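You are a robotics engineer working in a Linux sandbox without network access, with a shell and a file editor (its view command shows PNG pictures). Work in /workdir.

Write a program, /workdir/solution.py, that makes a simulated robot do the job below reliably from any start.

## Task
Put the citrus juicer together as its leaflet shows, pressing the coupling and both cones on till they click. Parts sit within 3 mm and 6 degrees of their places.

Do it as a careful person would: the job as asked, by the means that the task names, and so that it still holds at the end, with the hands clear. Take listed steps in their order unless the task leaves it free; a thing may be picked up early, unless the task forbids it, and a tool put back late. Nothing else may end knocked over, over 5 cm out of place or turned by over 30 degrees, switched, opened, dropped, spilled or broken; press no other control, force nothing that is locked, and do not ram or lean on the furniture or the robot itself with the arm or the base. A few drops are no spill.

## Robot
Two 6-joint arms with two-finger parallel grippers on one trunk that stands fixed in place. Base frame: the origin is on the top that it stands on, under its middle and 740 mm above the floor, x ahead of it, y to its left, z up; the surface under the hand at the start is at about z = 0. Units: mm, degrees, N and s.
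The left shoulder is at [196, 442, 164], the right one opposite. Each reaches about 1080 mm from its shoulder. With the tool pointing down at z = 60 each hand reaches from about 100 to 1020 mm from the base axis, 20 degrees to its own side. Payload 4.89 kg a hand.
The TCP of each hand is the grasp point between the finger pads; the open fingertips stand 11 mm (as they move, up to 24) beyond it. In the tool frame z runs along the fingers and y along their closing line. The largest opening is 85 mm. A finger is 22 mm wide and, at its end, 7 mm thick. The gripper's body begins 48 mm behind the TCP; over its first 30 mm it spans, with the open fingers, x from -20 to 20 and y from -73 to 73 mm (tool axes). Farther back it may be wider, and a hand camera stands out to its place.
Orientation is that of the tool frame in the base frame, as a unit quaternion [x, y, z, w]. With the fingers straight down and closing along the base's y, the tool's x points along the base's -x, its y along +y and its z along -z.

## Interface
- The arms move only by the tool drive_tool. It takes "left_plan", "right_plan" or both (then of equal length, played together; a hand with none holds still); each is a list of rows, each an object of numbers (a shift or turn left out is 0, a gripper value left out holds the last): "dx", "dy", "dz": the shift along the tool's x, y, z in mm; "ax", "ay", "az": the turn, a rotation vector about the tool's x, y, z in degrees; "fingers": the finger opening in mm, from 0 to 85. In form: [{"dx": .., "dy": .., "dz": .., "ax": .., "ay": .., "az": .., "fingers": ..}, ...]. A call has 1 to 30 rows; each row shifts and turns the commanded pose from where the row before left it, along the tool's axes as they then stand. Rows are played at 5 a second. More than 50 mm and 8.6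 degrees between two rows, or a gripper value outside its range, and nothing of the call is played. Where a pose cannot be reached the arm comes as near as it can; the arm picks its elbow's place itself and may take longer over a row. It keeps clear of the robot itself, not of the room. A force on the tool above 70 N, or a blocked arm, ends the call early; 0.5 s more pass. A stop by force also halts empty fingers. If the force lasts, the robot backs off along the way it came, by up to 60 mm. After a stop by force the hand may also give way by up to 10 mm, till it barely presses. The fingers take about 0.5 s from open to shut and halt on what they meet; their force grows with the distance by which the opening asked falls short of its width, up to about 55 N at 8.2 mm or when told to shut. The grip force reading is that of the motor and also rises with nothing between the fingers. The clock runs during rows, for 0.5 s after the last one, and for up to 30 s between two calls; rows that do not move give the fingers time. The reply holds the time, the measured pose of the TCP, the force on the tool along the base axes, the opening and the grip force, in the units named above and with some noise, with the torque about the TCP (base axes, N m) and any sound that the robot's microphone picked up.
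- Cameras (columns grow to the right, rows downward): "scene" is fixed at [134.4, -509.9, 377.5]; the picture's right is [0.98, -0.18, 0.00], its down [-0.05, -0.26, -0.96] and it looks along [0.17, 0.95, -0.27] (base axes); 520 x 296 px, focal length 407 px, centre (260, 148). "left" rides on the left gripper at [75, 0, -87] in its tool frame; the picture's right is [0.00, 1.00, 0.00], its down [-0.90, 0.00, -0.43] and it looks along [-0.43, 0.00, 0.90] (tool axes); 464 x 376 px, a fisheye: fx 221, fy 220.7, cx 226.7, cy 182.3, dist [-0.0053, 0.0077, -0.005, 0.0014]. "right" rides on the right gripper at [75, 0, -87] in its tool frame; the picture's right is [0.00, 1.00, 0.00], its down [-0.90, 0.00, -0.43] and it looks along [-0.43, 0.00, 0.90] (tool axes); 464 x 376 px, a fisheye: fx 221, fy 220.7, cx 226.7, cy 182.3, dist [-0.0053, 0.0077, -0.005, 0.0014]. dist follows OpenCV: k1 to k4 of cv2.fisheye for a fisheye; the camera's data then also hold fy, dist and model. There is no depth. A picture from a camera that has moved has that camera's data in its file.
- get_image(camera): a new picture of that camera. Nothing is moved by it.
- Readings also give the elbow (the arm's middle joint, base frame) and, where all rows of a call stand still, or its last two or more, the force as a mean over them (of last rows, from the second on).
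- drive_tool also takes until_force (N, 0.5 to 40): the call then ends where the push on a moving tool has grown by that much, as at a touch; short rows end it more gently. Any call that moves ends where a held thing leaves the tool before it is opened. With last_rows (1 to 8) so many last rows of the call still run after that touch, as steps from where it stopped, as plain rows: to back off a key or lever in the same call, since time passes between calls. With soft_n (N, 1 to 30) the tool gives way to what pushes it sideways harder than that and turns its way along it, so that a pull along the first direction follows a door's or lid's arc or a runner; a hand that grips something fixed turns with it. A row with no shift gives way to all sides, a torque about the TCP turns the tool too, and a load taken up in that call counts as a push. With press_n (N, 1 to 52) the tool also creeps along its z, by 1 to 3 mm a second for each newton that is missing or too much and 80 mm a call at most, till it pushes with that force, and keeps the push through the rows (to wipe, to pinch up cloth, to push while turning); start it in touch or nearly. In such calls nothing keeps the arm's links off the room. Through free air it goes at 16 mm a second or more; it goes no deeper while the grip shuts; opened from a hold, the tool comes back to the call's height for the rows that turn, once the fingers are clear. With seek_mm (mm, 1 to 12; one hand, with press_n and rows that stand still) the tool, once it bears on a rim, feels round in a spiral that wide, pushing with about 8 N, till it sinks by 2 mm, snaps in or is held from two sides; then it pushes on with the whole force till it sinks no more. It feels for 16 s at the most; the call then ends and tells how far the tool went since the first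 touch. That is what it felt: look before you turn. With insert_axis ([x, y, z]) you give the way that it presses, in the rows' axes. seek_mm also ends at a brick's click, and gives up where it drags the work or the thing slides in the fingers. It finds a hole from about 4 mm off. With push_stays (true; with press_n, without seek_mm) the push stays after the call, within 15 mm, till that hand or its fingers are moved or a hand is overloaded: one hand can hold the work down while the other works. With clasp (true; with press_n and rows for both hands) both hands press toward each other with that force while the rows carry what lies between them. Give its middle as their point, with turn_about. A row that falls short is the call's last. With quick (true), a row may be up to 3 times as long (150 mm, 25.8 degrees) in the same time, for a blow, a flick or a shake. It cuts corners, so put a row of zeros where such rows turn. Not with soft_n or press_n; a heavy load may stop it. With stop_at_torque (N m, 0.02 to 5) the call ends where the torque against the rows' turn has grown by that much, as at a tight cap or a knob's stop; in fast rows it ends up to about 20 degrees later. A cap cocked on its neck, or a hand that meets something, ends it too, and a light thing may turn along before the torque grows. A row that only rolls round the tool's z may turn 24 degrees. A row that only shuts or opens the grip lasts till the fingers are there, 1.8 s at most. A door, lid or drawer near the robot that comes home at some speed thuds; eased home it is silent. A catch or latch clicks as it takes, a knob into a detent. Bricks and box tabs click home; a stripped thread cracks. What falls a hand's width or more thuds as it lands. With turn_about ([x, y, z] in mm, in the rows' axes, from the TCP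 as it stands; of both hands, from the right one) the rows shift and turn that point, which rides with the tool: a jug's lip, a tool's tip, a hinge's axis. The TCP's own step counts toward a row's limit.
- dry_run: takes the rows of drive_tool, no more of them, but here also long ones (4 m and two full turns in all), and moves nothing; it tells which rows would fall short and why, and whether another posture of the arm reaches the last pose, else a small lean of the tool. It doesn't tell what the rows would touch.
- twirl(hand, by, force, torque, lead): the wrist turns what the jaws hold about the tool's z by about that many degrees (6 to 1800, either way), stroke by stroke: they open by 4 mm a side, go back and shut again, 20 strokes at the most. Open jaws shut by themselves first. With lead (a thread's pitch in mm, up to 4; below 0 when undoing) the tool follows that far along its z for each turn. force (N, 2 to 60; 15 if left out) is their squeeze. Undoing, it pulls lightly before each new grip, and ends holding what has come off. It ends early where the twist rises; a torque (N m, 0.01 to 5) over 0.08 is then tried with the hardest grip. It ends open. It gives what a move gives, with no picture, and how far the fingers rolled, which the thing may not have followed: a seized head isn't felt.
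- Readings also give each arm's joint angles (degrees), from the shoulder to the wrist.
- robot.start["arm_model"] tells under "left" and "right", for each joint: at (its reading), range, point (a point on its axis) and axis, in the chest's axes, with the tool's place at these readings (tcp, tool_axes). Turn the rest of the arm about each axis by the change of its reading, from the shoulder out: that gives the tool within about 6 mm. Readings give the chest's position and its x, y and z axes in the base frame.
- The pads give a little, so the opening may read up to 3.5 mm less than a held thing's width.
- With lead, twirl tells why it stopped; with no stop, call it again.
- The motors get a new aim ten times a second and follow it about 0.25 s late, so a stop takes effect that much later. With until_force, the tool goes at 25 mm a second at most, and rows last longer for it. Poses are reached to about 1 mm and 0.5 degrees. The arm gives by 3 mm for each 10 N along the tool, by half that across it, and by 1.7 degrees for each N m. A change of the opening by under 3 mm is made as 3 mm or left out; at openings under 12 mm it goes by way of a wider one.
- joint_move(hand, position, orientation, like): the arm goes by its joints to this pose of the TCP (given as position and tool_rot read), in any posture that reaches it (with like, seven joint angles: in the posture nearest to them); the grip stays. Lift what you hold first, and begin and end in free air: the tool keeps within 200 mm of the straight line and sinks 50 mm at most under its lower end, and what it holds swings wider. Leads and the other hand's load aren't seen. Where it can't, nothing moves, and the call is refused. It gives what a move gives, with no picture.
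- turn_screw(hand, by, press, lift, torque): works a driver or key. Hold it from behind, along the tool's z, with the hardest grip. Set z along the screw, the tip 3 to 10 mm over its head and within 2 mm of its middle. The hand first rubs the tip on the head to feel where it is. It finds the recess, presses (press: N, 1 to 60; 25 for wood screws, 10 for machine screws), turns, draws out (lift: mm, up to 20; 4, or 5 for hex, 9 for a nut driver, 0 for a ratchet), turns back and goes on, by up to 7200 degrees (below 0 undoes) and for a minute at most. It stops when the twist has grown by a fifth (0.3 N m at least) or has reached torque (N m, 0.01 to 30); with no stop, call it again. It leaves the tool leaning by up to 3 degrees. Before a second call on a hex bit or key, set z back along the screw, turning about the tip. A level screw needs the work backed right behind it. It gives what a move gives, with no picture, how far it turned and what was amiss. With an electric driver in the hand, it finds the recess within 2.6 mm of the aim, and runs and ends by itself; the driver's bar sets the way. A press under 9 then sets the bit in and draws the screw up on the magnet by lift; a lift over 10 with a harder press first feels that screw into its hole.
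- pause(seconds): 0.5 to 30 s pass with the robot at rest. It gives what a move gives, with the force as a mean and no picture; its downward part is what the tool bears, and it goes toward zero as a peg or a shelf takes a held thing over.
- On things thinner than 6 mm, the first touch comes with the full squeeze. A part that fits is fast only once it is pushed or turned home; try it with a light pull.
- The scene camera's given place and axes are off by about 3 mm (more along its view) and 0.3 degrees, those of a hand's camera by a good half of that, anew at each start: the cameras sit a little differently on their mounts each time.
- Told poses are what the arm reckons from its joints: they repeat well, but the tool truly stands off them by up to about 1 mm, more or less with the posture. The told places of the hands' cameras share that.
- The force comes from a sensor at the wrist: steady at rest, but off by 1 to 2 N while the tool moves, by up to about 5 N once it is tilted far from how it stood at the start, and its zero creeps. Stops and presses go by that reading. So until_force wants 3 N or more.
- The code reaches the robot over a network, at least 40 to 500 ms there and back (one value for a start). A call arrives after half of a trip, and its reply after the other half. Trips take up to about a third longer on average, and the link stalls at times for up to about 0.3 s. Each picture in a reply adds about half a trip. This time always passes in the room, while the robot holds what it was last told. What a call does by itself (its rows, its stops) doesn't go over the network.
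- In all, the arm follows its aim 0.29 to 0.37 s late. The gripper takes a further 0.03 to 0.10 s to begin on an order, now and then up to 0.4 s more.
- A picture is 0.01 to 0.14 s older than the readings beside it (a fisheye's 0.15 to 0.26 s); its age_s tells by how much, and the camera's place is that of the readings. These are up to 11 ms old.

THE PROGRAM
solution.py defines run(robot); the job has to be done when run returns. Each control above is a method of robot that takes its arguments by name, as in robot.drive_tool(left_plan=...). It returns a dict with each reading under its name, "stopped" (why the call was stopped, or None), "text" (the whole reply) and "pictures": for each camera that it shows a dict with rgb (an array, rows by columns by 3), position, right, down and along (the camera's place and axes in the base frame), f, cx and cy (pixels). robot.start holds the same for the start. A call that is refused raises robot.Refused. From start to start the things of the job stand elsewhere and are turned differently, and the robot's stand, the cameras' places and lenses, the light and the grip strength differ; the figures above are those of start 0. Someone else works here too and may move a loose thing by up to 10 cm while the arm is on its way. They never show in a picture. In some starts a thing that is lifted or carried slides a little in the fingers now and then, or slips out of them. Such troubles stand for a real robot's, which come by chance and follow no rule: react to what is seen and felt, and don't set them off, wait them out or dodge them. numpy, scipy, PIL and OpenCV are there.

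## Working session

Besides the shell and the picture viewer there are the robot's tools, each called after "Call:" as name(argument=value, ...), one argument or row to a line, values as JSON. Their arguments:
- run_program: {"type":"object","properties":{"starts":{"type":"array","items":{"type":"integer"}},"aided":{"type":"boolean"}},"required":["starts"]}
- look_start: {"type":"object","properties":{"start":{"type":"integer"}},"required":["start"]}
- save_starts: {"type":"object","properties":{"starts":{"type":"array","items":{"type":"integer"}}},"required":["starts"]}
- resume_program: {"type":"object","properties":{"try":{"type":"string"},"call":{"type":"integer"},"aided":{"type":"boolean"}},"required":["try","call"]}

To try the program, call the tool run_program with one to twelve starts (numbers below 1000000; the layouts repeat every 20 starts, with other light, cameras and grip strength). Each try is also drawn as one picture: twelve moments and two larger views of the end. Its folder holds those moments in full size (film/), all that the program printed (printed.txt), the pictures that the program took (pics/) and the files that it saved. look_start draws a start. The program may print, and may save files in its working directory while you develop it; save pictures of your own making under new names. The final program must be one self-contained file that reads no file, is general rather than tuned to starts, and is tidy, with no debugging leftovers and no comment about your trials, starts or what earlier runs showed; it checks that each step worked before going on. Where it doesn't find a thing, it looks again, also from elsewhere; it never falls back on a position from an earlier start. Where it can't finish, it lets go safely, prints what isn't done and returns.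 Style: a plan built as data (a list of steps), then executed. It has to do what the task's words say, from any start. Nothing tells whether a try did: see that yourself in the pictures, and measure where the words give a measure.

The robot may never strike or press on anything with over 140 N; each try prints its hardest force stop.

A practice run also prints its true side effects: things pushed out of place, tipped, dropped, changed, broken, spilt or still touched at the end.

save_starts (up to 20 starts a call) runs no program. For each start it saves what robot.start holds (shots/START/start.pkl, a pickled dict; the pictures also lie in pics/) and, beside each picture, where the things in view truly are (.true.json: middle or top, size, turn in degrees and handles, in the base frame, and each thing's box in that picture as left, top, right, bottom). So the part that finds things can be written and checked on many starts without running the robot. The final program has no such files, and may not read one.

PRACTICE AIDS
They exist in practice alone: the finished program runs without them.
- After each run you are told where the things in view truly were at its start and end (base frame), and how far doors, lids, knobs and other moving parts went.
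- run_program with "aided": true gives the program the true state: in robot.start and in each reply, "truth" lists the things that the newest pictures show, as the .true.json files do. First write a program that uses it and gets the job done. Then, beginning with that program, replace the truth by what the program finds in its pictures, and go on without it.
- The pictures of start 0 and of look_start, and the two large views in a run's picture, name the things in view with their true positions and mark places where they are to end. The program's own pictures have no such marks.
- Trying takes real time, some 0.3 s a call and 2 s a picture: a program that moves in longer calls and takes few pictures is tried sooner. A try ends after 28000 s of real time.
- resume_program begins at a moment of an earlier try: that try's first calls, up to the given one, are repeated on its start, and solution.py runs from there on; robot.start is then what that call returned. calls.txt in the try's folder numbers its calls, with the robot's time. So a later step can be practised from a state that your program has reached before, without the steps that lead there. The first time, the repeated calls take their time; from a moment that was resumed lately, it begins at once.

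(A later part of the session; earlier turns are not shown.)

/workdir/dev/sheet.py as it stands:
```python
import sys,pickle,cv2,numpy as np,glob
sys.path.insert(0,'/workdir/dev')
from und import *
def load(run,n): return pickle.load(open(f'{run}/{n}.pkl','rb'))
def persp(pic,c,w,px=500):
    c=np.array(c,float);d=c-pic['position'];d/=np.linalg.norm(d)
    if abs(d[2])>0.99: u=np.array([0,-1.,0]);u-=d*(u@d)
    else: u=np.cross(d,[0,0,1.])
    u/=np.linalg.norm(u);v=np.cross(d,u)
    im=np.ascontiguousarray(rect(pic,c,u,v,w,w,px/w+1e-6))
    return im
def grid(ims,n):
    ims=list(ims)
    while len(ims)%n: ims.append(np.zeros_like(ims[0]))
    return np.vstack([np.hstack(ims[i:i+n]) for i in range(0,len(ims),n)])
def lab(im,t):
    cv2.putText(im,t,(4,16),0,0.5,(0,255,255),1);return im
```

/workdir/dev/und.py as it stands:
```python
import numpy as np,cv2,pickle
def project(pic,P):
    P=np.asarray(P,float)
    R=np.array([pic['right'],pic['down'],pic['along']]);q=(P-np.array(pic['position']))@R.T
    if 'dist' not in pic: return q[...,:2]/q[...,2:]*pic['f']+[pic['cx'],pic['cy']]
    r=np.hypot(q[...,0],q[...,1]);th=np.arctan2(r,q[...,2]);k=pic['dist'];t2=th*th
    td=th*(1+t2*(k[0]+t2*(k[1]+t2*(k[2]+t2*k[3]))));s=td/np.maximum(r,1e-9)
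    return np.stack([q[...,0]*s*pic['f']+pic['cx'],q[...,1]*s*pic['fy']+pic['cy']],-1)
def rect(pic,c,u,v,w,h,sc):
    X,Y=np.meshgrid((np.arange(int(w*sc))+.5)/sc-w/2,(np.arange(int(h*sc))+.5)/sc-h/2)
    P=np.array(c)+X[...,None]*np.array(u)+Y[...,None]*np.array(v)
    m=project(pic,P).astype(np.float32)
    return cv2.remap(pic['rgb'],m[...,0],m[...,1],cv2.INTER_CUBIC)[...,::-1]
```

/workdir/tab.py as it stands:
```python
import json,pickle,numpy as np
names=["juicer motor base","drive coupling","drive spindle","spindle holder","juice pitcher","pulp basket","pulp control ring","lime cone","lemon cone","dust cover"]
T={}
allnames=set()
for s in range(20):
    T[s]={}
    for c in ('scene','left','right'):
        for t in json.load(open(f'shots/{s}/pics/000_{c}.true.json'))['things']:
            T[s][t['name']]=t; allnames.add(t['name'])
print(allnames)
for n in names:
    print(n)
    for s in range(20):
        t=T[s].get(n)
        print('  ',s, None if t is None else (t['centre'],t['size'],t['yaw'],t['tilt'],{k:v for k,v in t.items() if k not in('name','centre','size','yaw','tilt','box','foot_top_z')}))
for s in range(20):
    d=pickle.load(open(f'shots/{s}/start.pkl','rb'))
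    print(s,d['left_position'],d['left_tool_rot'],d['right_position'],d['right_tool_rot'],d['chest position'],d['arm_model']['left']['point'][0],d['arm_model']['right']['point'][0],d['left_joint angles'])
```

View /workdir/v/a.png

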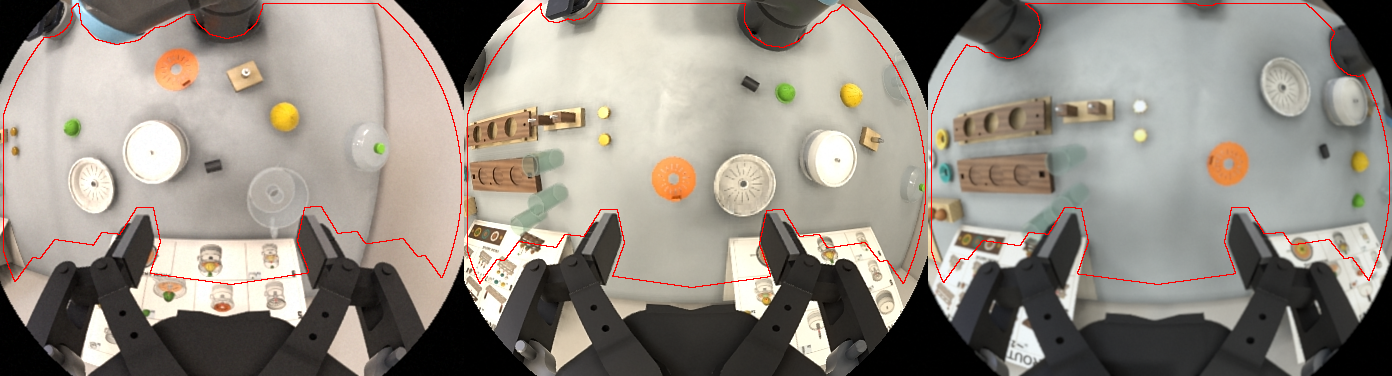

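```bash
cd /workdir && ls . dev runs && cat dev/kin.py dev/motion.py
```

```text
.:
dev
pics
runs
shots
solution.py
start0
tab.py
v

dev:
aid.py
cal8.pkl
cal8b.pkl
env.py
exp.py
exp_dry.py
geo.py
kin.py
lib0.py
motion.py
see.py
sheet.py
und.py

runs:
002_start13
003_start13
004_start13
005_start13
006_start9
007_start9
008_start1
009_start0
009_start5
009_start9
010_start1
010_start10
010_start11
010_start2
010_start3
010_start4
010_start6
010_start7
010_start8
011_start12
011_start13
011_start14
011_start15
011_start16
011_start17
011_start18
011_start19
import math

import cv2
import numpy as np
from scipy import ndimage
from scipy.optimize import least_squares
from scipy.sparse.csgraph import shortest_path
from scipy.spatial.transform import Rotation

UP = np.array([0.0, 0.0, 1.0])
DOWN = np.diag([-1.0, 1.0, -1.0])
HANDS = ("left", "right")


def turn(vector):
    return Rotation.from_rotvec(vector, degrees=True).as_matrix()


def turn_of(matrix):
    return Rotation.from_matrix(matrix).as_rotvec(degrees=True)


def rz(angle):
    return turn([0.0, 0.0, angle])


def ry(angle):
    return turn([0.0, angle, 0.0])


def unit(vector):
    return vector / np.maximum(np.linalg.norm(vector, axis=-1, keepdims=True), 1e-9)


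def wrap(angle, period=360.0):
    return (angle + period / 2) % period - period / 2


def tip_reach(gap):
    return float(np.interp(gap, [0, 20, 40, 60, 85], [24.0, 24.0, 22.7, 18.9, 11.0]))


def hand_balls(gap):
    tip, half = tip_reach(gap), gap / 2
    balls = [(0, 0, -135, 42), (0, 0, -105, 40), (82, 0, -98, 26), (52, 0, -112, 16)]
    for s in (-1, 1):
        balls += [(0, s * 18, -74, 27), (0, s * (46 + 0.12 * gap), -68, 19), (0, s * (33 + 0.25 * gap), tip - 68, 17),
                  (0, s * (half + 14), tip - 48, 16), (0, s * (half + 5), tip - 28, 12),
                  (6, s * (half + 3.5), tip - 7, 6), (-6, s * (half + 3.5), tip - 7, 6)]
    return np.array(balls, float)


class Arm:
    LATERAL, SHOULDER_OUT, ELBOW_OUT, UPPER, FORE, WRIST, TOOL = 134.0, 138.0, 7.0, 425.0, 392.0, 100.0, 242.0

    def __init__(self, hand, start):
        model = start["arm_model"][hand]
        self.side = 1.0 if hand == "left" else -1.0
        self.root = np.array(start["chest position"]) + model["point"][0]
        self.limits = np.delete(np.array(model["range"]), 2, axis=0)

    def frames(self, joints):
        q = np.radians(np.atleast_2d(joints))[:, :, None]
        heading = -self.side * q[:, 0]
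        ahead = np.hstack([np.cos(heading), np.sin(heading), 0 * heading])
        inward = self.side * np.cross(ahead, UP)
        elbow = self.root + self.UPPER * (np.sin(q[:, 1]) * ahead + np.cos(q[:, 1]) * UP)
        fore = q[:, 1] + q[:, 2]
        wrist = elbow + self.FORE * (np.sin(fore) * ahead + np.cos(fore) * UP)
        pitch = fore - q[:, 3]
        out = np.cos(pitch) * ahead - np.sin(pitch) * UP
        z = -(np.cos(pitch) * UP + np.sin(pitch) * ahead) * np.sin(q[:, 4]) + inward * np.cos(q[:, 4])
        x = -out * np.cos(q[:, 5]) + self.side * np.cross(z, out) * np.sin(q[:, 5])
        centre = wrist + self.LATERAL * inward + self.WRIST * out
        return inward, elbow, wrist, out, centre, np.stack([x, np.cross(z, x), z], axis=-1)

    def pose(self, joints):
        *_, centre, axes = self.frames(joints)
        return centre + self.TOOL * axes[..., 2], axes

    def joints(self, position, axes):
        axes = np.reshape(axes, (-1, 3, 3))
        z = axes[..., 2]
        centre = np.reshape(position, (-1, 3)) - self.TOOL * z - self.root
        with np.errstate(invalid="ignore"):
            heading = np.arctan2(centre[:, 1], centre[:, 0]) + self.side * np.arcsin(self.LATERAL / np.hypot(*centre[:, :2].T))
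            ahead = np.stack([np.cos(heading), np.sin(heading), 0 * heading], axis=-1)
            inward = self.side * np.cross(ahead, UP)
            out = unit(self.side * np.cross(inward, z))
            wrist = centre - self.WRIST * out
            far, high = (wrist * ahead).sum(-1), wrist[:, 2]
            bend = np.arccos((far ** 2 + high ** 2 - self.UPPER ** 2 - self.FORE ** 2) / (2 * self.UPPER * self.FORE))
            lift = np.arctan2(far, high) - np.arctan2(self.FORE * np.sin(bend), self.UPPER + self.FORE * np.cos(bend))
            pitch = np.arctan2(-out[:, 2], (out * ahead).sum(-1))
            x = axes[..., 0]
            roll = np.arctan2(self.side * (x * np.cross(z, out)).sum(-1), -(x * out).sum(-1))
            q = np.degrees(np.stack([-self.side * heading, lift, bend, lift + bend - pitch,
                                     np.arccos((z * inward).sum(-1)), roll], axis=-1))
        return q

    def links(self, joints):
        inward, elbow, wrist, out, centre, axes = self.frames(joints)
        root = self.root + 0 * inward
        z = axes[..., 2]
        return [(root - 140 * UP, root + 20 * UP, 62, 4),
                (root + 60 * inward, root + 158 * inward, 60, 3),
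                (root + 138 * inward + 0.15 * (elbow - root), root + 138 * inward + 0.9 * (elbow - root), 52, 7),
                (elbow + 20 * inward, elbow + 147 * inward, 58, 4),
                (elbow + 7 * inward + 0.15 * (wrist - elbow), wrist + 7 * inward, 41, 9),
                (wrist - 13 * inward, wrist + 127 * inward, 42, 5),
                (centre - 110 * out, centre + 10 * out, 42, 4),
                (centre - 20 * z, centre + 80 * z, 42, 4)]

    def balls(self, joints, gap, load=()):
        groups = []
        for a, b, radius, count in self.links(joints):
            points = a[:, None] + np.linspace(0, 1, count)[:, None] * (b - a)[:, None]
            groups.append((points, np.full(count, float(radius))))
        position, axes = self.pose(joints)
        local = np.vstack([hand_balls(gap), np.reshape(load, (-1, 4))])
        groups.append((position[:, None] + local[:, :3] @ axes.transpose(0, 2, 1), local[:, 3]))
        return groups


def between(first, second):
    (p, r), (q, s) = first, second
    square = (p ** 2).sum(-1)[:, :, None] + (q ** 2).sum(-1)[:, None, :] - 2 * p @ q.transpose(0, 2, 1)
    return (np.sqrt(np.maximum(square, 0)) - r[:, None] - s).min(axis=(1, 2))


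def joined(groups):
    return np.concatenate([g[0] for g in groups], axis=1), np.concatenate([g[1] for g in groups])


class Trouble(Exception):
    pass


MAST = np.vstack([np.linspace([12, 0, 110, 22], [-160, 0, 780, 22], 24),
                  [[-145, 0, 900, 85], [0, 0, 40, 45], [50, 0, 100, 32], [-40, 0, 100, 32]]])
HEADROOM = 90.0


class Room:
    def __init__(self):
        self.posts = {}
        self.wall = 560.0
        self.leaflet = None
        self.right_end = None

    def slack(self, points, radii, skip=()):
        x, y, z = np.moveaxis(points, -1, 0)
        gaps = [self.wall - 20 - y]
        if self.leaflet is None:
            gaps.append(np.maximum(450 - x, z - 280))
        else:
            front, middle = self.leaflet
            slope = (front - x) * 0.885 + z * 0.466
            gaps.append(np.maximum.reduce([slope, z - 268, np.abs(y - middle) - 213]) - 12)
            gaps.append(np.maximum.reduce([slope, z - 268, y - self.right_end + 40]) - 12)
            gaps.append(np.maximum(z - 25, y - self.right_end))
            gaps.append(np.maximum(z - 115, y - self.right_end + 60))
            gaps.append(front + 190 - x)
        for name, posts in self.posts.items():
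            if name not in skip:
                for px, py, radius, height in posts:
                    side, top = np.hypot(x - px, y - py) - radius, z - height
                    gaps.append(np.where((side > 0) & (top > 0), np.hypot(side, top), np.maximum(side, top)) - 4)
        return (np.minimum.reduce(gaps) - radii).min(axis=1)


def rows_through(poses):
    rows = []
    for (p, axes), (q, next_axes) in zip(poses, poses[1:]):
        values = [*(axes.T @ (q - p)), *turn_of(axes.T @ next_axes)]
        rows.append(dict(zip(("dx", "dy", "dz", "ax", "ay", "az"), map(float, values))))
    return rows


def straight(start, end, step=40.0, angle=7.0):
    swing = turn_of(end[1] @ start[1].T)
    count = max(1, math.ceil(np.linalg.norm(end[0] - start[0]) / step), math.ceil(np.linalg.norm(swing) / angle))
    return [(start[0] + t * (end[0] - start[0]), turn(t * swing) @ start[1]) for t in np.linspace(0, 1, count + 1)]


def raised(pose, height):
    return pose[0] + height * UP, pose[1]


class Body:
    def __init__(self, robot):
        self.robot = robot
        self.state = robot.start
        self.arms = {hand: Arm(hand, robot.start) for hand in HANDS}
        self.room = Room()
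        self.loads = {hand: () for hand in HANDS}
        self.random = np.random.default_rng(0)

    def other(self, hand):
        return HANDS[1 - HANDS.index(hand)]

    def pose(self, hand):
        return np.array(self.state[hand + "_position"]), Rotation.from_quat(self.state[hand + "_tool_rot"]).as_matrix()

    def joints(self, hand):
        return np.delete(self.state[hand + "_joint angles"], 2)

    def gap(self, hand):
        return self.state[hand + "_finger_gap"]

    def shape(self, hand):
        return self.arms[hand].balls(self.joints(hand), self.gap(hand), self.loads[hand])

    def slack(self, hand, joints, gap, load=(), skip=(), floor=-5.0, partner=True):
        arm = self.arms[hand]
        joints = np.atleast_2d(joints)
        result = np.full(len(joints), -999.0)
        with np.errstate(invalid="ignore"):
            valid = ((joints > arm.limits[:, 0] + 4) & (joints < arm.limits[:, 1] - 3)).all(axis=1)
            valid &= (joints[:, 2] > 14) & (np.abs(joints[:, 4] - 90) < 62)
        if not valid.any():
            return result
        groups = arm.balls(joints[valid], gap, load)
        moving, wrist, tool = joined(groups[1:]), joined(groups[5:]), groups[8]
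        beside = self.shape(self.other(hand))
        bare = len(hand_balls(gap))
        result[valid] = np.minimum.reduce([
            between(joined(groups[:3]), wrist) - 34,
            between(joined(groups[4:6]), (tool[0][:, 2:], tool[1][2:])) - 25,
            between(moving, (MAST[None, :, :3], MAST[:, 3])) - 12,
            between(moving, joined(beside if partner else beside[:1])) - 40,
            self.room.slack(*joined(groups[2:]), skip),
            (wrist[0][..., 2] - wrist[1]).min(axis=1) - floor])
        return result

    def drive(self, hand, rows, **options):
        for first in range(0, len(rows), 30):
            self.state = self.robot.drive_tool(**{hand + "_plan": rows[first:first + 30]}, **options)
            if self.state["stopped"]:
                break
        return self.state["stopped"]

    def line(self, hand, pose, step=40.0, fingers=None, **options):
        rows = rows_through(straight(self.pose(hand), pose, step))
        if fingers is not None:
            rows[0]["fingers"] = float(fingers)
        return self.drive(hand, rows, **options)

    def route(self, hand, start, goal, gap, load=()):
        arm = self.arms[hand]

        def slack(joints):
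            return self.slack(hand, joints, gap, load, floor=HEADROOM)

        def free(a, b):
            count = int(np.abs(b - a).max() / 2.5) + 3
            along = np.linspace(0, 1, count)
            least = np.minimum(np.minimum(ends[0] * (a is start) * (1 - along), ends[1] * (b is goal) * along) - 1, -1)
            return (slack(a + along[:, None] * (b - a)) >= least).all()

        ends = np.minimum(slack([start, goal]), 0)
        if free(start, goal):
            return [start, goal]
        nodes = [start, goal]
        for spread in (8, 18, 35):
            blend = self.random.uniform(0, 1, (60, 1)).round(1).clip(0, 1)
            blend[:15], blend[15:30] = 0, 1
            position, axes = arm.pose(start + blend * (goal - start))
            position = position + self.random.normal(0, 3 * spread, (60, 3)) + UP * self.random.uniform(20, 220, (60, 1))
            vias = arm.joints(position, axes)
            vias[:, 5] = (start + blend * (goal - start))[:, 5] + self.random.normal(0, spread, 60)
            nodes += list(vias[slack(vias) > 5][:30])
            table = np.array(nodes)
            cost = np.linalg.norm((table[:, None] - table) * [1, 1, 1, 0.6, 0.6, 0.3], axis=-1) + 10
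            known = set()
            for _ in range(150):
                before = shortest_path(cost, indices=0, return_predecessors=True)[1]
                if before[1] < 0:
                    break
                chain = [1]
                while chain[0] != 0:
                    chain.insert(0, before[chain[0]])
                for i, j in zip(chain, chain[1:]):
                    if (i, j) not in known and not free(nodes[i], nodes[j]):
                        cost[i, j] = cost[j, i] = np.inf
                        break
                    known.add((i, j))
                else:
                    return [nodes[i] for i in chain]
        return None

    def sweep(self, hand, route, step=44.0, angle=7.5):
        fine = np.vstack([np.linspace(a, b, int(np.abs(b - a).max() / 0.3) + 2) for a, b in zip(route, route[1:])])
        position, axes = self.arms[hand].pose(fine)
        swing = np.degrees(Rotation.from_matrix(axes[1:] @ axes[:-1].transpose(0, 2, 1)).magnitude())
        effort = np.maximum(np.linalg.norm(np.diff(position, axis=0), axis=1) / step, swing / angle)
        effort = np.concatenate([[0], np.cumsum(effort)])
        picks = np.searchsorted(effort, np.linspace(0, effort[-1], math.ceil(effort[-1] * 1.08) + 2)).clip(0, len(fine) - 1)
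        return list(zip(position[picks], axes[picks]))

    def in_reach(self, hand, poses, gap):
        if len(poses) > 31:
            poses = [poses[i] for i in np.linspace(0, len(poses) - 1, 31).round().astype(int)]
        rows = rows_through([self.pose(hand)] + poses[1:])
        rows[0]["fingers"] = float(np.clip(gap, 0, 85))
        return "fall short" not in self.robot.dry_run(**{hand + "_plan": rows})["text"]

    def travel_to(self, hand, goal, fingers=None):
        gap = max(self.gap(hand), fingers or 0)
        for _ in range(3):
            route = self.route(hand, self.joints(hand), goal, gap, self.loads[hand])
            if route is None:
                break
            poses = self.sweep(hand, route)
            if not self.in_reach(hand, poses, gap):
                continue
            rows = rows_through([self.pose(hand)] + poses[1:])
            if fingers is not None:
                rows[0]["fingers"] = float(fingers)
            stopped = self.drive(hand, rows)
            if stopped or np.linalg.norm(self.pose(hand)[0] - poses[-1][0]) > 6:
                raise Trouble(f"the {hand} arm didn't get through: {stopped}")
            return True
        return False

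    def travel(self, hand, pose, fingers=None):
        return self.travel_to(hand, self.arms[hand].joints(*pose)[0], fingers)

    def make_room(self, hand, joints, gap, load=()):
        idle = self.other(hand)
        worker = joined(self.arms[hand].balls(joints, gap, load)[1:])
        if between(worker, joined(self.shape(idle))).min() > 110:
            return True
        rests = np.array([[heading, lift, 55 - lift, 55, 90, 0] for heading in range(-60, 91, 15) for lift in (-12, 0)], float)
        rests = rests[self.slack(idle, rests, 85) > 5]
        shapes = joined(self.arms[idle].balls(rests, 85))
        room = np.array([between(worker, (points[None], shapes[1])).min() for points in shapes[0]])
        if between(worker, joined(self.shape(idle))).min() > max(room.max(initial=0) - 15, 42):
            return True
        order = np.argsort(-np.minimum(room, 200) + 0.1 * np.abs(rests[:, 0]))
        return any(self.travel_to(idle, rests[i]) for i in order[:4] if room[i] > 40)
```

```bash
cd /workdir && cat dev/see.py dev/aid.py dev/exp.py dev/env.py dev/geo.py
```

```text
class View:
    def __init__(self, picture, error=np.zeros(6)):
        self.rgb = picture["rgb"]
        self.told = np.array(picture["position"], float), np.array([picture[k] for k in ("right", "down", "along")], float)
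        self.focal = np.array([picture["f"], picture["fy"]])
        self.centre = np.array([picture["cx"], picture["cy"]])
        self.dist = np.array(picture["dist"])
        self.error = error
        self.image = cv2.GaussianBlur(self.rgb.astype(np.float32), (0, 0), 0.6)

    def camera(self, error=None):
        error = self.error if error is None else error
        position, axes = self.told
        return position + error[:3] @ axes, turn(error[3:]) @ axes

    def project(self, points, error=None):
        position, axes = self.camera(error)
        local = (points - position) @ axes.T
        off = np.maximum(np.hypot(local[..., 0], local[..., 1]), 1e-9)
        angle = np.arctan2(off, local[..., 2])
        bent = angle * np.polyval([*self.dist[::-1], 1.0], angle ** 2)
        return local[..., :2] * (bent / off)[..., None] * self.focal + self.centre

    def hide(self, pose, gap, balls):
        rows, columns = np.indices(self.rgb.shape[:2])
        shown = (np.hypot(columns - self.centre[0], rows - self.centre[1]) < 1.06 * self.focal[0]).astype(np.uint8)
        shown[:3], shown[-3:], shown[:, :3], shown[:, -3:] = 0, 0, 0, 0
        tip, half = tip_reach(gap), gap / 2
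        for side in (-1, 1):
            for width, inner, outer, back, front in ((12, half - 1, half + 9, tip - 40, tip + 1), (15, half, half + 17, tip - 60, tip - 27),
                                                     (20, half, half + 34, tip - 70, tip - 42), (22, 0, 78, -82, -46)):
                grid = np.stack(np.meshgrid([-width, width], side * np.linspace(inner, outer, 4), [back, front]), -1).reshape(-1, 3)
                cv2.fillConvexPoly(shown, cv2.convexHull(self.project(pose[0] + grid @ pose[1].T).round().astype(np.int32)), 0)
        eye, axes = self.camera()
        for centre, radius in zip(*balls):
            away = np.linalg.norm(centre - eye)
            if away > radius + 20 and (centre - eye) @ axes[2] > -0.2 * away:
                across = np.linalg.svd([centre - eye])[2][1:]
                rim = centre + circle(1.1 * radius, 0, 12)[:, :2] @ across
                cv2.fillConvexPoly(shown, cv2.convexHull(self.project(rim).round().astype(np.int32)), 0)
        self.shown = shown

    def sample(self, pixels, image=None, how=cv2.INTER_LINEAR):
        image = self.image if image is None else image
        pixels = pixels.astype(np.float32)
        return cv2.remap(image, pixels[..., 0], pixels[..., 1], how, borderMode=cv2.BORDER_CONSTANT)


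def circle(radius, height, count=72):
    angle = np.linspace(0, 2 * np.pi, count, endpoint=False)
    return np.stack([radius * np.cos(angle), radius * np.sin(angle), np.full(count, float(height))], axis=-1)


def outline(eye, profile, count):
    points = np.vstack([circle(r, z, 48) for r, z in profile])
    ahead = unit(points.mean(axis=0) - eye)
    across = unit(np.cross(ahead, [0.36, 0.8, 0.48] if abs(ahead[2]) > 0.8 else UP))
    rays = points - eye
    flat = rays @ np.array([across, np.cross(ahead, across)]).T / (rays @ ahead)[:, None]
    hull = cv2.convexHull((flat * 1000).astype(np.float32), returnPoints=False)[:, 0]
    hull = np.append(hull, hull[0])
    length = np.concatenate([[0], np.cumsum(np.linalg.norm(np.diff(flat[hull], axis=0), axis=1))])
    at = np.linspace(0, length[-1], count, endpoint=False)
    return np.stack([np.interp(at, length, points[hull, k]) for k in range(3)], axis=-1)


def outward(pixels):
    along = unit(np.roll(pixels, -1, axis=0) - np.roll(pixels, 1, axis=0))
    normals = np.stack([along[:, 1], -along[:, 0]], axis=-1)
    return normals * np.sign(((pixels - pixels.mean(axis=0)) * normals).sum())


import pickle
SIZES={'juicer motor base':(58,74),'drive coupling':(19,22),'drive spindle':(7,58),'spindle holder':(34,18),'juice pitcher':(80,60),'pulp basket':(63,26),'pulp control ring':(45,23),'lime cone':(22,34),'lemon cone':(28,46),'dust cover':(58,64)}
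class Dev(Body):
    def __init__(s,robot):
        super().__init__(robot); s.T={}; s.shots=[]; s.note(robot.start)
    def note(s,r):
        for t in r.get('truth') or []: s.T[t['name']]=t
        for n,(rad,h) in SIZES.items():
            if n in s.T: c=s.T[n]['centre']; s.room.posts[n]=[(c[0],c[1],rad,c[2]+h/2)]
        if 'citrus juicer leaflet' in s.T:
            c=s.T['citrus juicer leaflet']['centre']; s.room.leaflet=(c[0]-97,c[1]); s.room.wall=c[1]+450; s.room.right_end=c[1]-500
    def snap(s,h,tag=''):
        r=s.robot.get_image(camera=h); s.note(r)
        s.shots.append(dict(tag=tag,hand=h,pic=r['pictures'][h],truth=dict(s.T),state={k:v for k,v in s.state.items() if k not in('pictures','truth','text')}))
        return r['pictures'][h]
    def save(s): pickle.dump(s.shots,open('shots.pkl','wb'))
    def go(s,h,pose,fingers=None):
        q=s.arms[h].joints(*pose)
        if s.slack(h,q,85,s.loads[h],partner=False)[0]<0: return False
        s.make_room(h,q,85)
        return s.travel(h,pose,fingers)
def run(robot):
    b=Dev(robot)
    for h in HANDS: b.line(h,(np.array([*b.pose(h)[0][:2],max(340,b.pose(h)[0][2])]),DOWN))
    b.room.wall=max(b.room.wall,b.pose('left')[0][1]+130)
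    R=ry(12)@DOWN
    for h,ys in (('right',(-280,-100)),('left',(80,250,420,590,760,880))):
        for y in ys:
            if b.go(h,(np.array([370,y,330.]),R)): b.snap(h,'survey')
            else: print('no',y)
    print(b.state['time_s'],b.room.wall)
    b.save()
import sys,pickle,glob,json,time
sys.path.insert(0,'/workdir/dev')
from sheet import *
for f in ('kin','motion','see'): exec(open(f'/workdir/dev/{f}.py').read())
def shots(run): return pickle.load(open(glob.glob(f'/workdir/runs/{run:03d}_*/shots.pkl')[0],'rb'))
def bgr(im): return np.ascontiguousarray(np.clip(im,0,255).astype(np.uint8)[...,::-1])
def survey(s):
    f=[g for g in glob.glob(f'/workdir/runs/*_start{s}/shots.pkl') if 9<=int(g.split('/')[3][:3])<=11][0]
    return pickle.load(open(f,'rb'))
_start=pickle.load(open('/workdir/shots/0/start.pkl','rb'))
class _R: start=_start
_B=Body(_R)
def mkview(sh,err=np.zeros(6)):
    v=View(sh['pic'],err); _B.state=sh['state']; h=sh['hand']
    balls=joined(_B.shape(h)[:5]+_B.shape(_B.other(h))+[(MAST[None,:,:3],MAST[:,3])])
    v.hide(_B.pose(h),_B.gap(h),(balls[0][0],balls[1])); return v
def truepos(T,n):
    t=T[n]; c=np.array(t['centre'][:2],float)
    if n=='juice pitcher': c-=9.4*np.array([np.cos(np.radians(t['yaw'])),np.sin(np.radians(t['yaw']))])
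    return c
exec(open('/workdir/dev/env.py').read())
def find(v,u,n,reach,w=None):
    t=np.arange(-reach-1,reach+1.01,0.25)
    prof=v.sample(u[:,None]+t[:,None]*n[:,None],how=cv2.INTER_CUBIC)
    g=(prof[:,:-8]-prof[:,8:])/2
    g=np.linalg.norm(g,axis=-1) if w is None else g@np.array(w,float)
    k=g[:,1:-1].argmax(1)+1; i=np.arange(len(k))
    a,b,c=g[i,k-1],g[i,k],g[i,k+1]
    ok=(b>a)&(b>c)&(prof.sum(-1).min(1)>110)
    off=t[4:-4][k]+0.25*0.5*(a-c)/np.minimum(a-2*b+c,-1e-6)
    return off,np.where(ok,b,0)
def bundle(views,items,centres,err,free_err=True,reaches=(4,3,2,1.5,1.5),fix=()):
    # items: list of [name, kind, profile(list of [r,z]), w]
    names=list(centres)
    for reach in reaches:
        obs=[]
        for j,(name,kind,prof,w) in enumerate(items):
            for tag,v in views:
                if tag!=name: continue
                v.error=err; c=np.array([*centres[name],0])
                P=circle(*prof[0]) if kind=='c' else outline(v.camera()[0]-c,prof,100)
                u=v.project(P+c); n=outward(u); off,s=find(v,u,n,reach,w); ok=s>max(0.4,0.25*np.percentile(s,75))
                obs.append((j,v,P[ok],(u+off[:,None]*n)[ok],n[ok]))
        x0=np.concatenate([err,*[centres[n] for n in names],np.zeros(2*len(items))])
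        def res(x,split=False):
            out=[]; e=x[:6] if free_err else err
            for j,v,P,u,n in obs:
                k=names.index(items[j][0]); c=np.array([*x[6+2*k:8+2*k],0]); dr,dz=x[6+2*len(names)+2*j:][:2]
                if j in fix: dz=0
                out.append(((v.project(P+unit(P*[1,1,0])*dr+[0,0,dz]+c,e)-u)*n).sum(1))
            if split: return out
            return np.concatenate(out+[(x-x0)*0.02,x[3:6]*2])
        r=least_squares(res,x0,loss='cauchy',f_scale=0.4); x=r.x
        if free_err: err=x[:6]
        for k,n in enumerate(names): centres[n]=x[6+2*k:8+2*k]
        for j,it in enumerate(items):
            d=x[6+2*len(names)+2*j:][:2].copy()
            if j in fix: d[1]=0
            it[2]=(np.array(it[2])+d).tolist()
    rs=res(x,True)
    for j,it in enumerate(items):
        e=np.concatenate([r for r,o in zip(rs,obs) if o[0]==j]); print(it[0],it[1],np.round(it[2],2).tolist(),'n',len(e),'mad %.2f'%np.median(np.abs(e)))
    print('err',np.round(err,2),{n:np.round(c,2).tolist() for n,c in centres.items()})
    return err
def overlay(v,c,items,w,zc,px=380):
    pic=dict(position=v.camera()[0],right=v.camera()[1][0],down=v.camera()[1][1],along=v.camera()[1][2],f=v.focal[0],fy=v.focal[1],cx=v.centre[0],cy=v.centre[1],dist=v.dist,rgb=v.rgb)
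    c=np.array([c[0],c[1],0.]); m=c+[0,0,zc]; im=persp(pic,m,w,px)
    d=unit(m-pic['position'])
    if abs(d[2])>0.99: u=np.array([0,-1.,0]);u-=d*(u@d)
    else: u=np.cross(d,[0,0,1.])
    u=unit(u);vv=np.cross(d,u); D=np.linalg.norm(m-pic['position'])
    for it in items:
        P=(circle(*it[2][0]) if it[1]=='c' else outline(pic['position']-c,it[2],72))+c-pic['position']
        xy=np.stack([P@u,P@vv],-1)/(P@d)[:,None]*D*px/w+px/2-0.5
        for p in xy[::2]: cv2.circle(im,tuple(np.round(p*16).astype(int)),12,(255,0,255),-1,cv2.LINE_AA,4)
    return im
```

```bash
cd /workdir && python tab.py | head -80; ls v | tail -40; cat dev/sheet.py
```

```text
{'lemon cone', 'brass thumb nut', 'stand post', 'post holder', 'drive spindle', 'citrus juicer leaflet', 'dust cover', 'spindle holder', 'juice pitcher', 'pulp basket', 'juicer motor base', 'pulp control ring', 'glass vase', 'lime cone', 'drive coupling'}
juicer motor base
   0 ([350.0, 291.0, 37.0], [116.0, 116.0, 74.0], 0.0, 0, {})
   1 ([408.0, 129.0, 37.0], [116.0, 116.0, 74.0], 104.0, 0, {})
   2 ([395.0, 46.0, 37.0], [116.0, 116.0, 74.0], -57.0, 0, {})
   3 ([215.0, 355.0, 37.0], [116.0, 116.0, 74.0], 177.0, 0, {})
   4 ([407.0, 271.0, 37.0], [116.0, 116.0, 74.0], 87.0, 0, {})
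   5 ([371.0, 539.0, 37.0], [116.0, 116.0, 74.0], -5.0, 0, {})
   6 ([404.0, 183.0, 37.0], [116.0, 116.0, 74.0], -157.0, 0, {})
   7 ([141.0, 146.0, 37.0], [116.0, 116.0, 74.0], -168.0, 0, {})
   8 ([376.0, 10.0, 37.0], [116.0, 116.0, 74.0], 174.0, 0, {})
   9 ([355.0, 537.0, 37.0], [116.0, 116.0, 74.0], 37.0, 0, {})
   10 ([395.0, 120.0, 37.0], [116.0, 116.0, 74.0], 77.0, 0, {})
   11 ([206.0, 319.0, 37.0], [116.0, 116.0, 74.0], 163.0, 0, {})
   12 ([344.0, 52.0, 37.0], [116.0, 116.0, 74.0], -55.0, 0, {})
   13 ([410.0, 100.0, 37.0], [116.0, 116.0, 74.0], 78.0, 0, {})
   14 ([410.0, 485.0, 37.0], [116.0, 116.0, 74.0], 53.0, 0, {})
   15 ([354.0, 190.0, 37.0], [116.0, 116.0, 74.0], -95.0, 0, {})
   16 ([402.0, 395.0, 37.0], [116.0, 116.0, 74.0], 64.0, 0, {})
   17 ([408.0, 391.0, 37.0], [116.0, 116.0, 74.0], 45.0, 0, {})
   18 ([162.0, 151.0, 37.0], [116.0, 116.0, 74.0], -25.0, 0, {})
   19 ([333.0, 503.0, 37.0], [116.0, 116.0, 74.0], -85.0, 0, {})
drive coupling
   0 ([384.0, 396.0, 11.0], [22.0, 22.0, 30.0], -76.0, 91, {})
   1 ([166.0, 206.0, 11.0], [22.0, 22.0, 30.0], -88.0, 91, {})
   2 ([137.0, -71.0, 11.0], [22.0, 22.0, 30.0], -155.0, 91, {})
   3 ([343.0, 304.0, 11.0], [22.0, 22.0, 30.0], 33.0, 91, {})
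   4 ([220.0, 482.0, 11.0], [22.0, 22.0, 30.0], -13.0, 91, {})
   5 ([273.0, 459.0, 11.0], [22.0, 22.0, 30.0], 49.0, 91, {})
   6 ([206.0, 47.0, 11.0], [22.0, 22.0, 30.0], 146.0, 91, {})
   7 ([428.0, -42.0, 11.0], [22.0, 22.0, 30.0], 83.0, 91, {})
   8 ([169.0, 217.0, 11.0], [22.0, 22.0, 30.0], 124.0, 91, {})
   9 ([216.0, 364.0, 11.0], [22.0, 22.0, 30.0], -118.0, 91, {})
   10 ([238.0, -104.0, 11.0], [22.0, 22.0, 30.0], 171.0, 91, {})
   11 ([264.0, 198.0, 11.0], [22.0, 22.0, 30.0], 158.0, 91, {})
   12 ([280.0, 268.0, 11.0], [22.0, 22.0, 30.0], 10.0, 91, {})
   13 ([298.0, -27.0, 11.0], [22.0, 22.0, 30.0], 138.0, 91, {})
   14 ([412.0, 156.0, 11.0], [22.0, 22.0, 30.0], -141.0, 91, {})
   15 ([257.0, 187.0, 11.0], [22.0, 22.0, 30.0], 63.0, 91, {})
   16 ([259.0, 327.0, 11.0], [22.0, 22.0, 30.0], -89.0, 91, {})
   17 ([174.0, 366.0, 11.0], [22.0, 22.0, 30.0], -150.0, 91, {})
   18 ([162.0, 3.0, 11.0], [22.0, 22.0, 30.0], -3.0, 91, {})
   19 ([463.0, 540.0, 11.0], [22.0, 22.0, 30.0], 136.0, 91, {})
drive spindle
   0 ([209.0, 456.0, 31.0], [13.0, 13.0, 54.0], -65.0, 0, {})
   1 ([244.0, 199.0, 31.0], [13.0, 13.0, 54.0], -72.0, 0, {})
   2 ([241.0, 240.0, 31.0], [13.0, 13.0, 54.0], -100.0, 0, {})
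   3 ([198.0, 486.0, 31.0], [13.0, 13.0, 54.0], -117.0, 0, {})
   4 ([283.0, 419.0, 31.0], [13.0, 13.0, 54.0], -90.0, 0, {})
   5 ([211.0, 554.0, 31.0], [13.0, 13.0, 54.0], -103.0, 0, {})
   6 ([260.0, 308.0, 31.0], [13.0, 13.0, 54.0], -85.0, 0, {})
   7 ([347.0, 231.0, 31.0], [13.0, 13.0, 54.0], -84.0, 0, {})
   8 ([271.0, 198.0, 31.0], [13.0, 13.0, 54.0], -98.0, 0, {})
   9 ([304.0, 688.0, 31.0], [13.0, 13.0, 54.0], -105.0, 0, {})
   10 ([242.0, 199.0, 31.0], [13.0, 13.0, 54.0], -91.0, 0, {})
   11 ([177.0, 478.0, 31.0], [13.0, 13.0, 54.0], -72.0, 0, {})
   12 ([316.0, 193.0, 31.0], [13.0, 13.0, 54.0], -106.0, 0, {})
   13 ([263.0, 168.0, 31.0], [13.0, 13.0, 54.0], -77.0, 0, {})
   14 ([277.0, 487.0, 31.0], [13.0, 13.0, 54.0], -91.0, 0, {})
   15 ([310.0, 314.0, 31.0], [13.0, 13.0, 54.0], -92.0, 0, {})
   16 ([259.0, 546.0, 31.0], [13.0, 13.0, 54.0], -83.0, 0, {})
   17 ([274.0, 549.0, 31.0], [13.0, 13.0, 54.0], -87.0, 0, {})
   18 ([332.0, 275.0, 31.0], [13.0, 13.0, 54.0], -115.0, 0, {})
   19 ([143.0, 577.0, 31.0], [13.0, 13.0, 54.0], -72.0, 0, {})
spindle holder
   0 ([209.0, 456.0, 9.0], [56.0, 44.0, 18.0], -65.0, 0, {})
   1 ([244.0, 199.0, 9.0], [56.0, 44.0, 18.0], -72.0, 0, {})
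   2 ([241.0, 240.0, 9.0], [56.0, 44.0, 18.0], -100.0, 0, {})
   3 ([198.0, 486.0, 9.0], [56.0, 44.0, 18.0], -117.0, 0, {})
   4 ([283.0, 419.0, 9.0], [56.0, 44.0, 18.0], -90.0, 0, {})
   5 ([211.0, 554.0, 9.0], [56.0, 44.0, 18.0], -103.0, 0, {})
   6 ([260.0, 308.0, 9.0], [56.0, 44.0, 18.0], -85.0, 0, {})
   7 ([347.0, 231.0, 9.0], [56.0, 44.0, 18.0], -84.0, 0, {})
   8 ([271.0, 197.0, 9.0], [56.0, 44.0, 18.0], -98.0, 0, {})
   9 None
   10 ([242.0, 199.0, 9.0], [56.0, 44.0, 18.0], -91.0, 0, {})
   11 ([177.0, 478.0, 9.0], [56.0, 44.0, 18.0], -72.0, 0, {})
   12 ([316.0, 193.0, 9.0], [56.0, 44.0, 18.0], -106.0, 0, {})
   13 None
   14 None
a.png
b.png
leaf0.png
leaf1.png
leaf2.png
leaf3.png
leaf4.png
leaf5.png
leaf6.png
leafm.png
scenes0.png
scenes1.png
import sys,pickle,cv2,numpy as np,glob
sys.path.insert(0,'/workdir/dev')
from und import *
def load(run,n): return pickle.load(open(f'{run}/{n}.pkl','rb'))
def persp(pic,c,w,px=500):
    c=np.array(c,float);d=c-pic['position'];d/=np.linalg.norm(d)
    if abs(d[2])>0.99: u=np.array([0,-1.,0]);u-=d*(u@d)
    else: u=np.cross(d,[0,0,1.])
    u/=np.linalg.norm(u);v=np.cross(d,u)
    im=np.ascontiguousarray(rect(pic,c,u,v,w,w,px/w+1e-6))
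    return im
def grid(ims,n):
    ims=list(ims)
    while len(ims)%n: ims.append(np.zeros_like(ims[0]))
    return np.vstack([np.hstack(ims[i:i+n]) for i in range(0,len(ims),n)])
def lab(im,t):
    cv2.putText(im,t,(4,16),0,0.5,(0,255,255),1);return imTraceback (most recent call last):
  File "/workdir/tab.py", line 18, in <module>
    print(s,d['left_position'],d['left_tool_rot'],d['right_position'],d['right_tool_rot'],d['chest position'],d['arm_model']['left']['point'][0],d['arm_model']['right']['point'][0],d['left_joint angles'])
    ~~~~~^^^^^^^^^^^^^^^^^^^^^^^^^^^^^^^^^^^^^^^^^^^^^^^^^^^^^^^^^^^^^^^^^^^^^^^^^^^^^^^^^^^^^^^^^^^^^^^^^^^^^^^^^^^^^^^^^^^^^^^^^^^^^^^^^^^^^^^^^^^^^^^^^^^^^^^^^^^^^^^^^^^^^^^^^^^^^^^^^^^^^^^^^^^^^^^^^^^
BrokenPipeError: [Errno 32] Broken pipe
```

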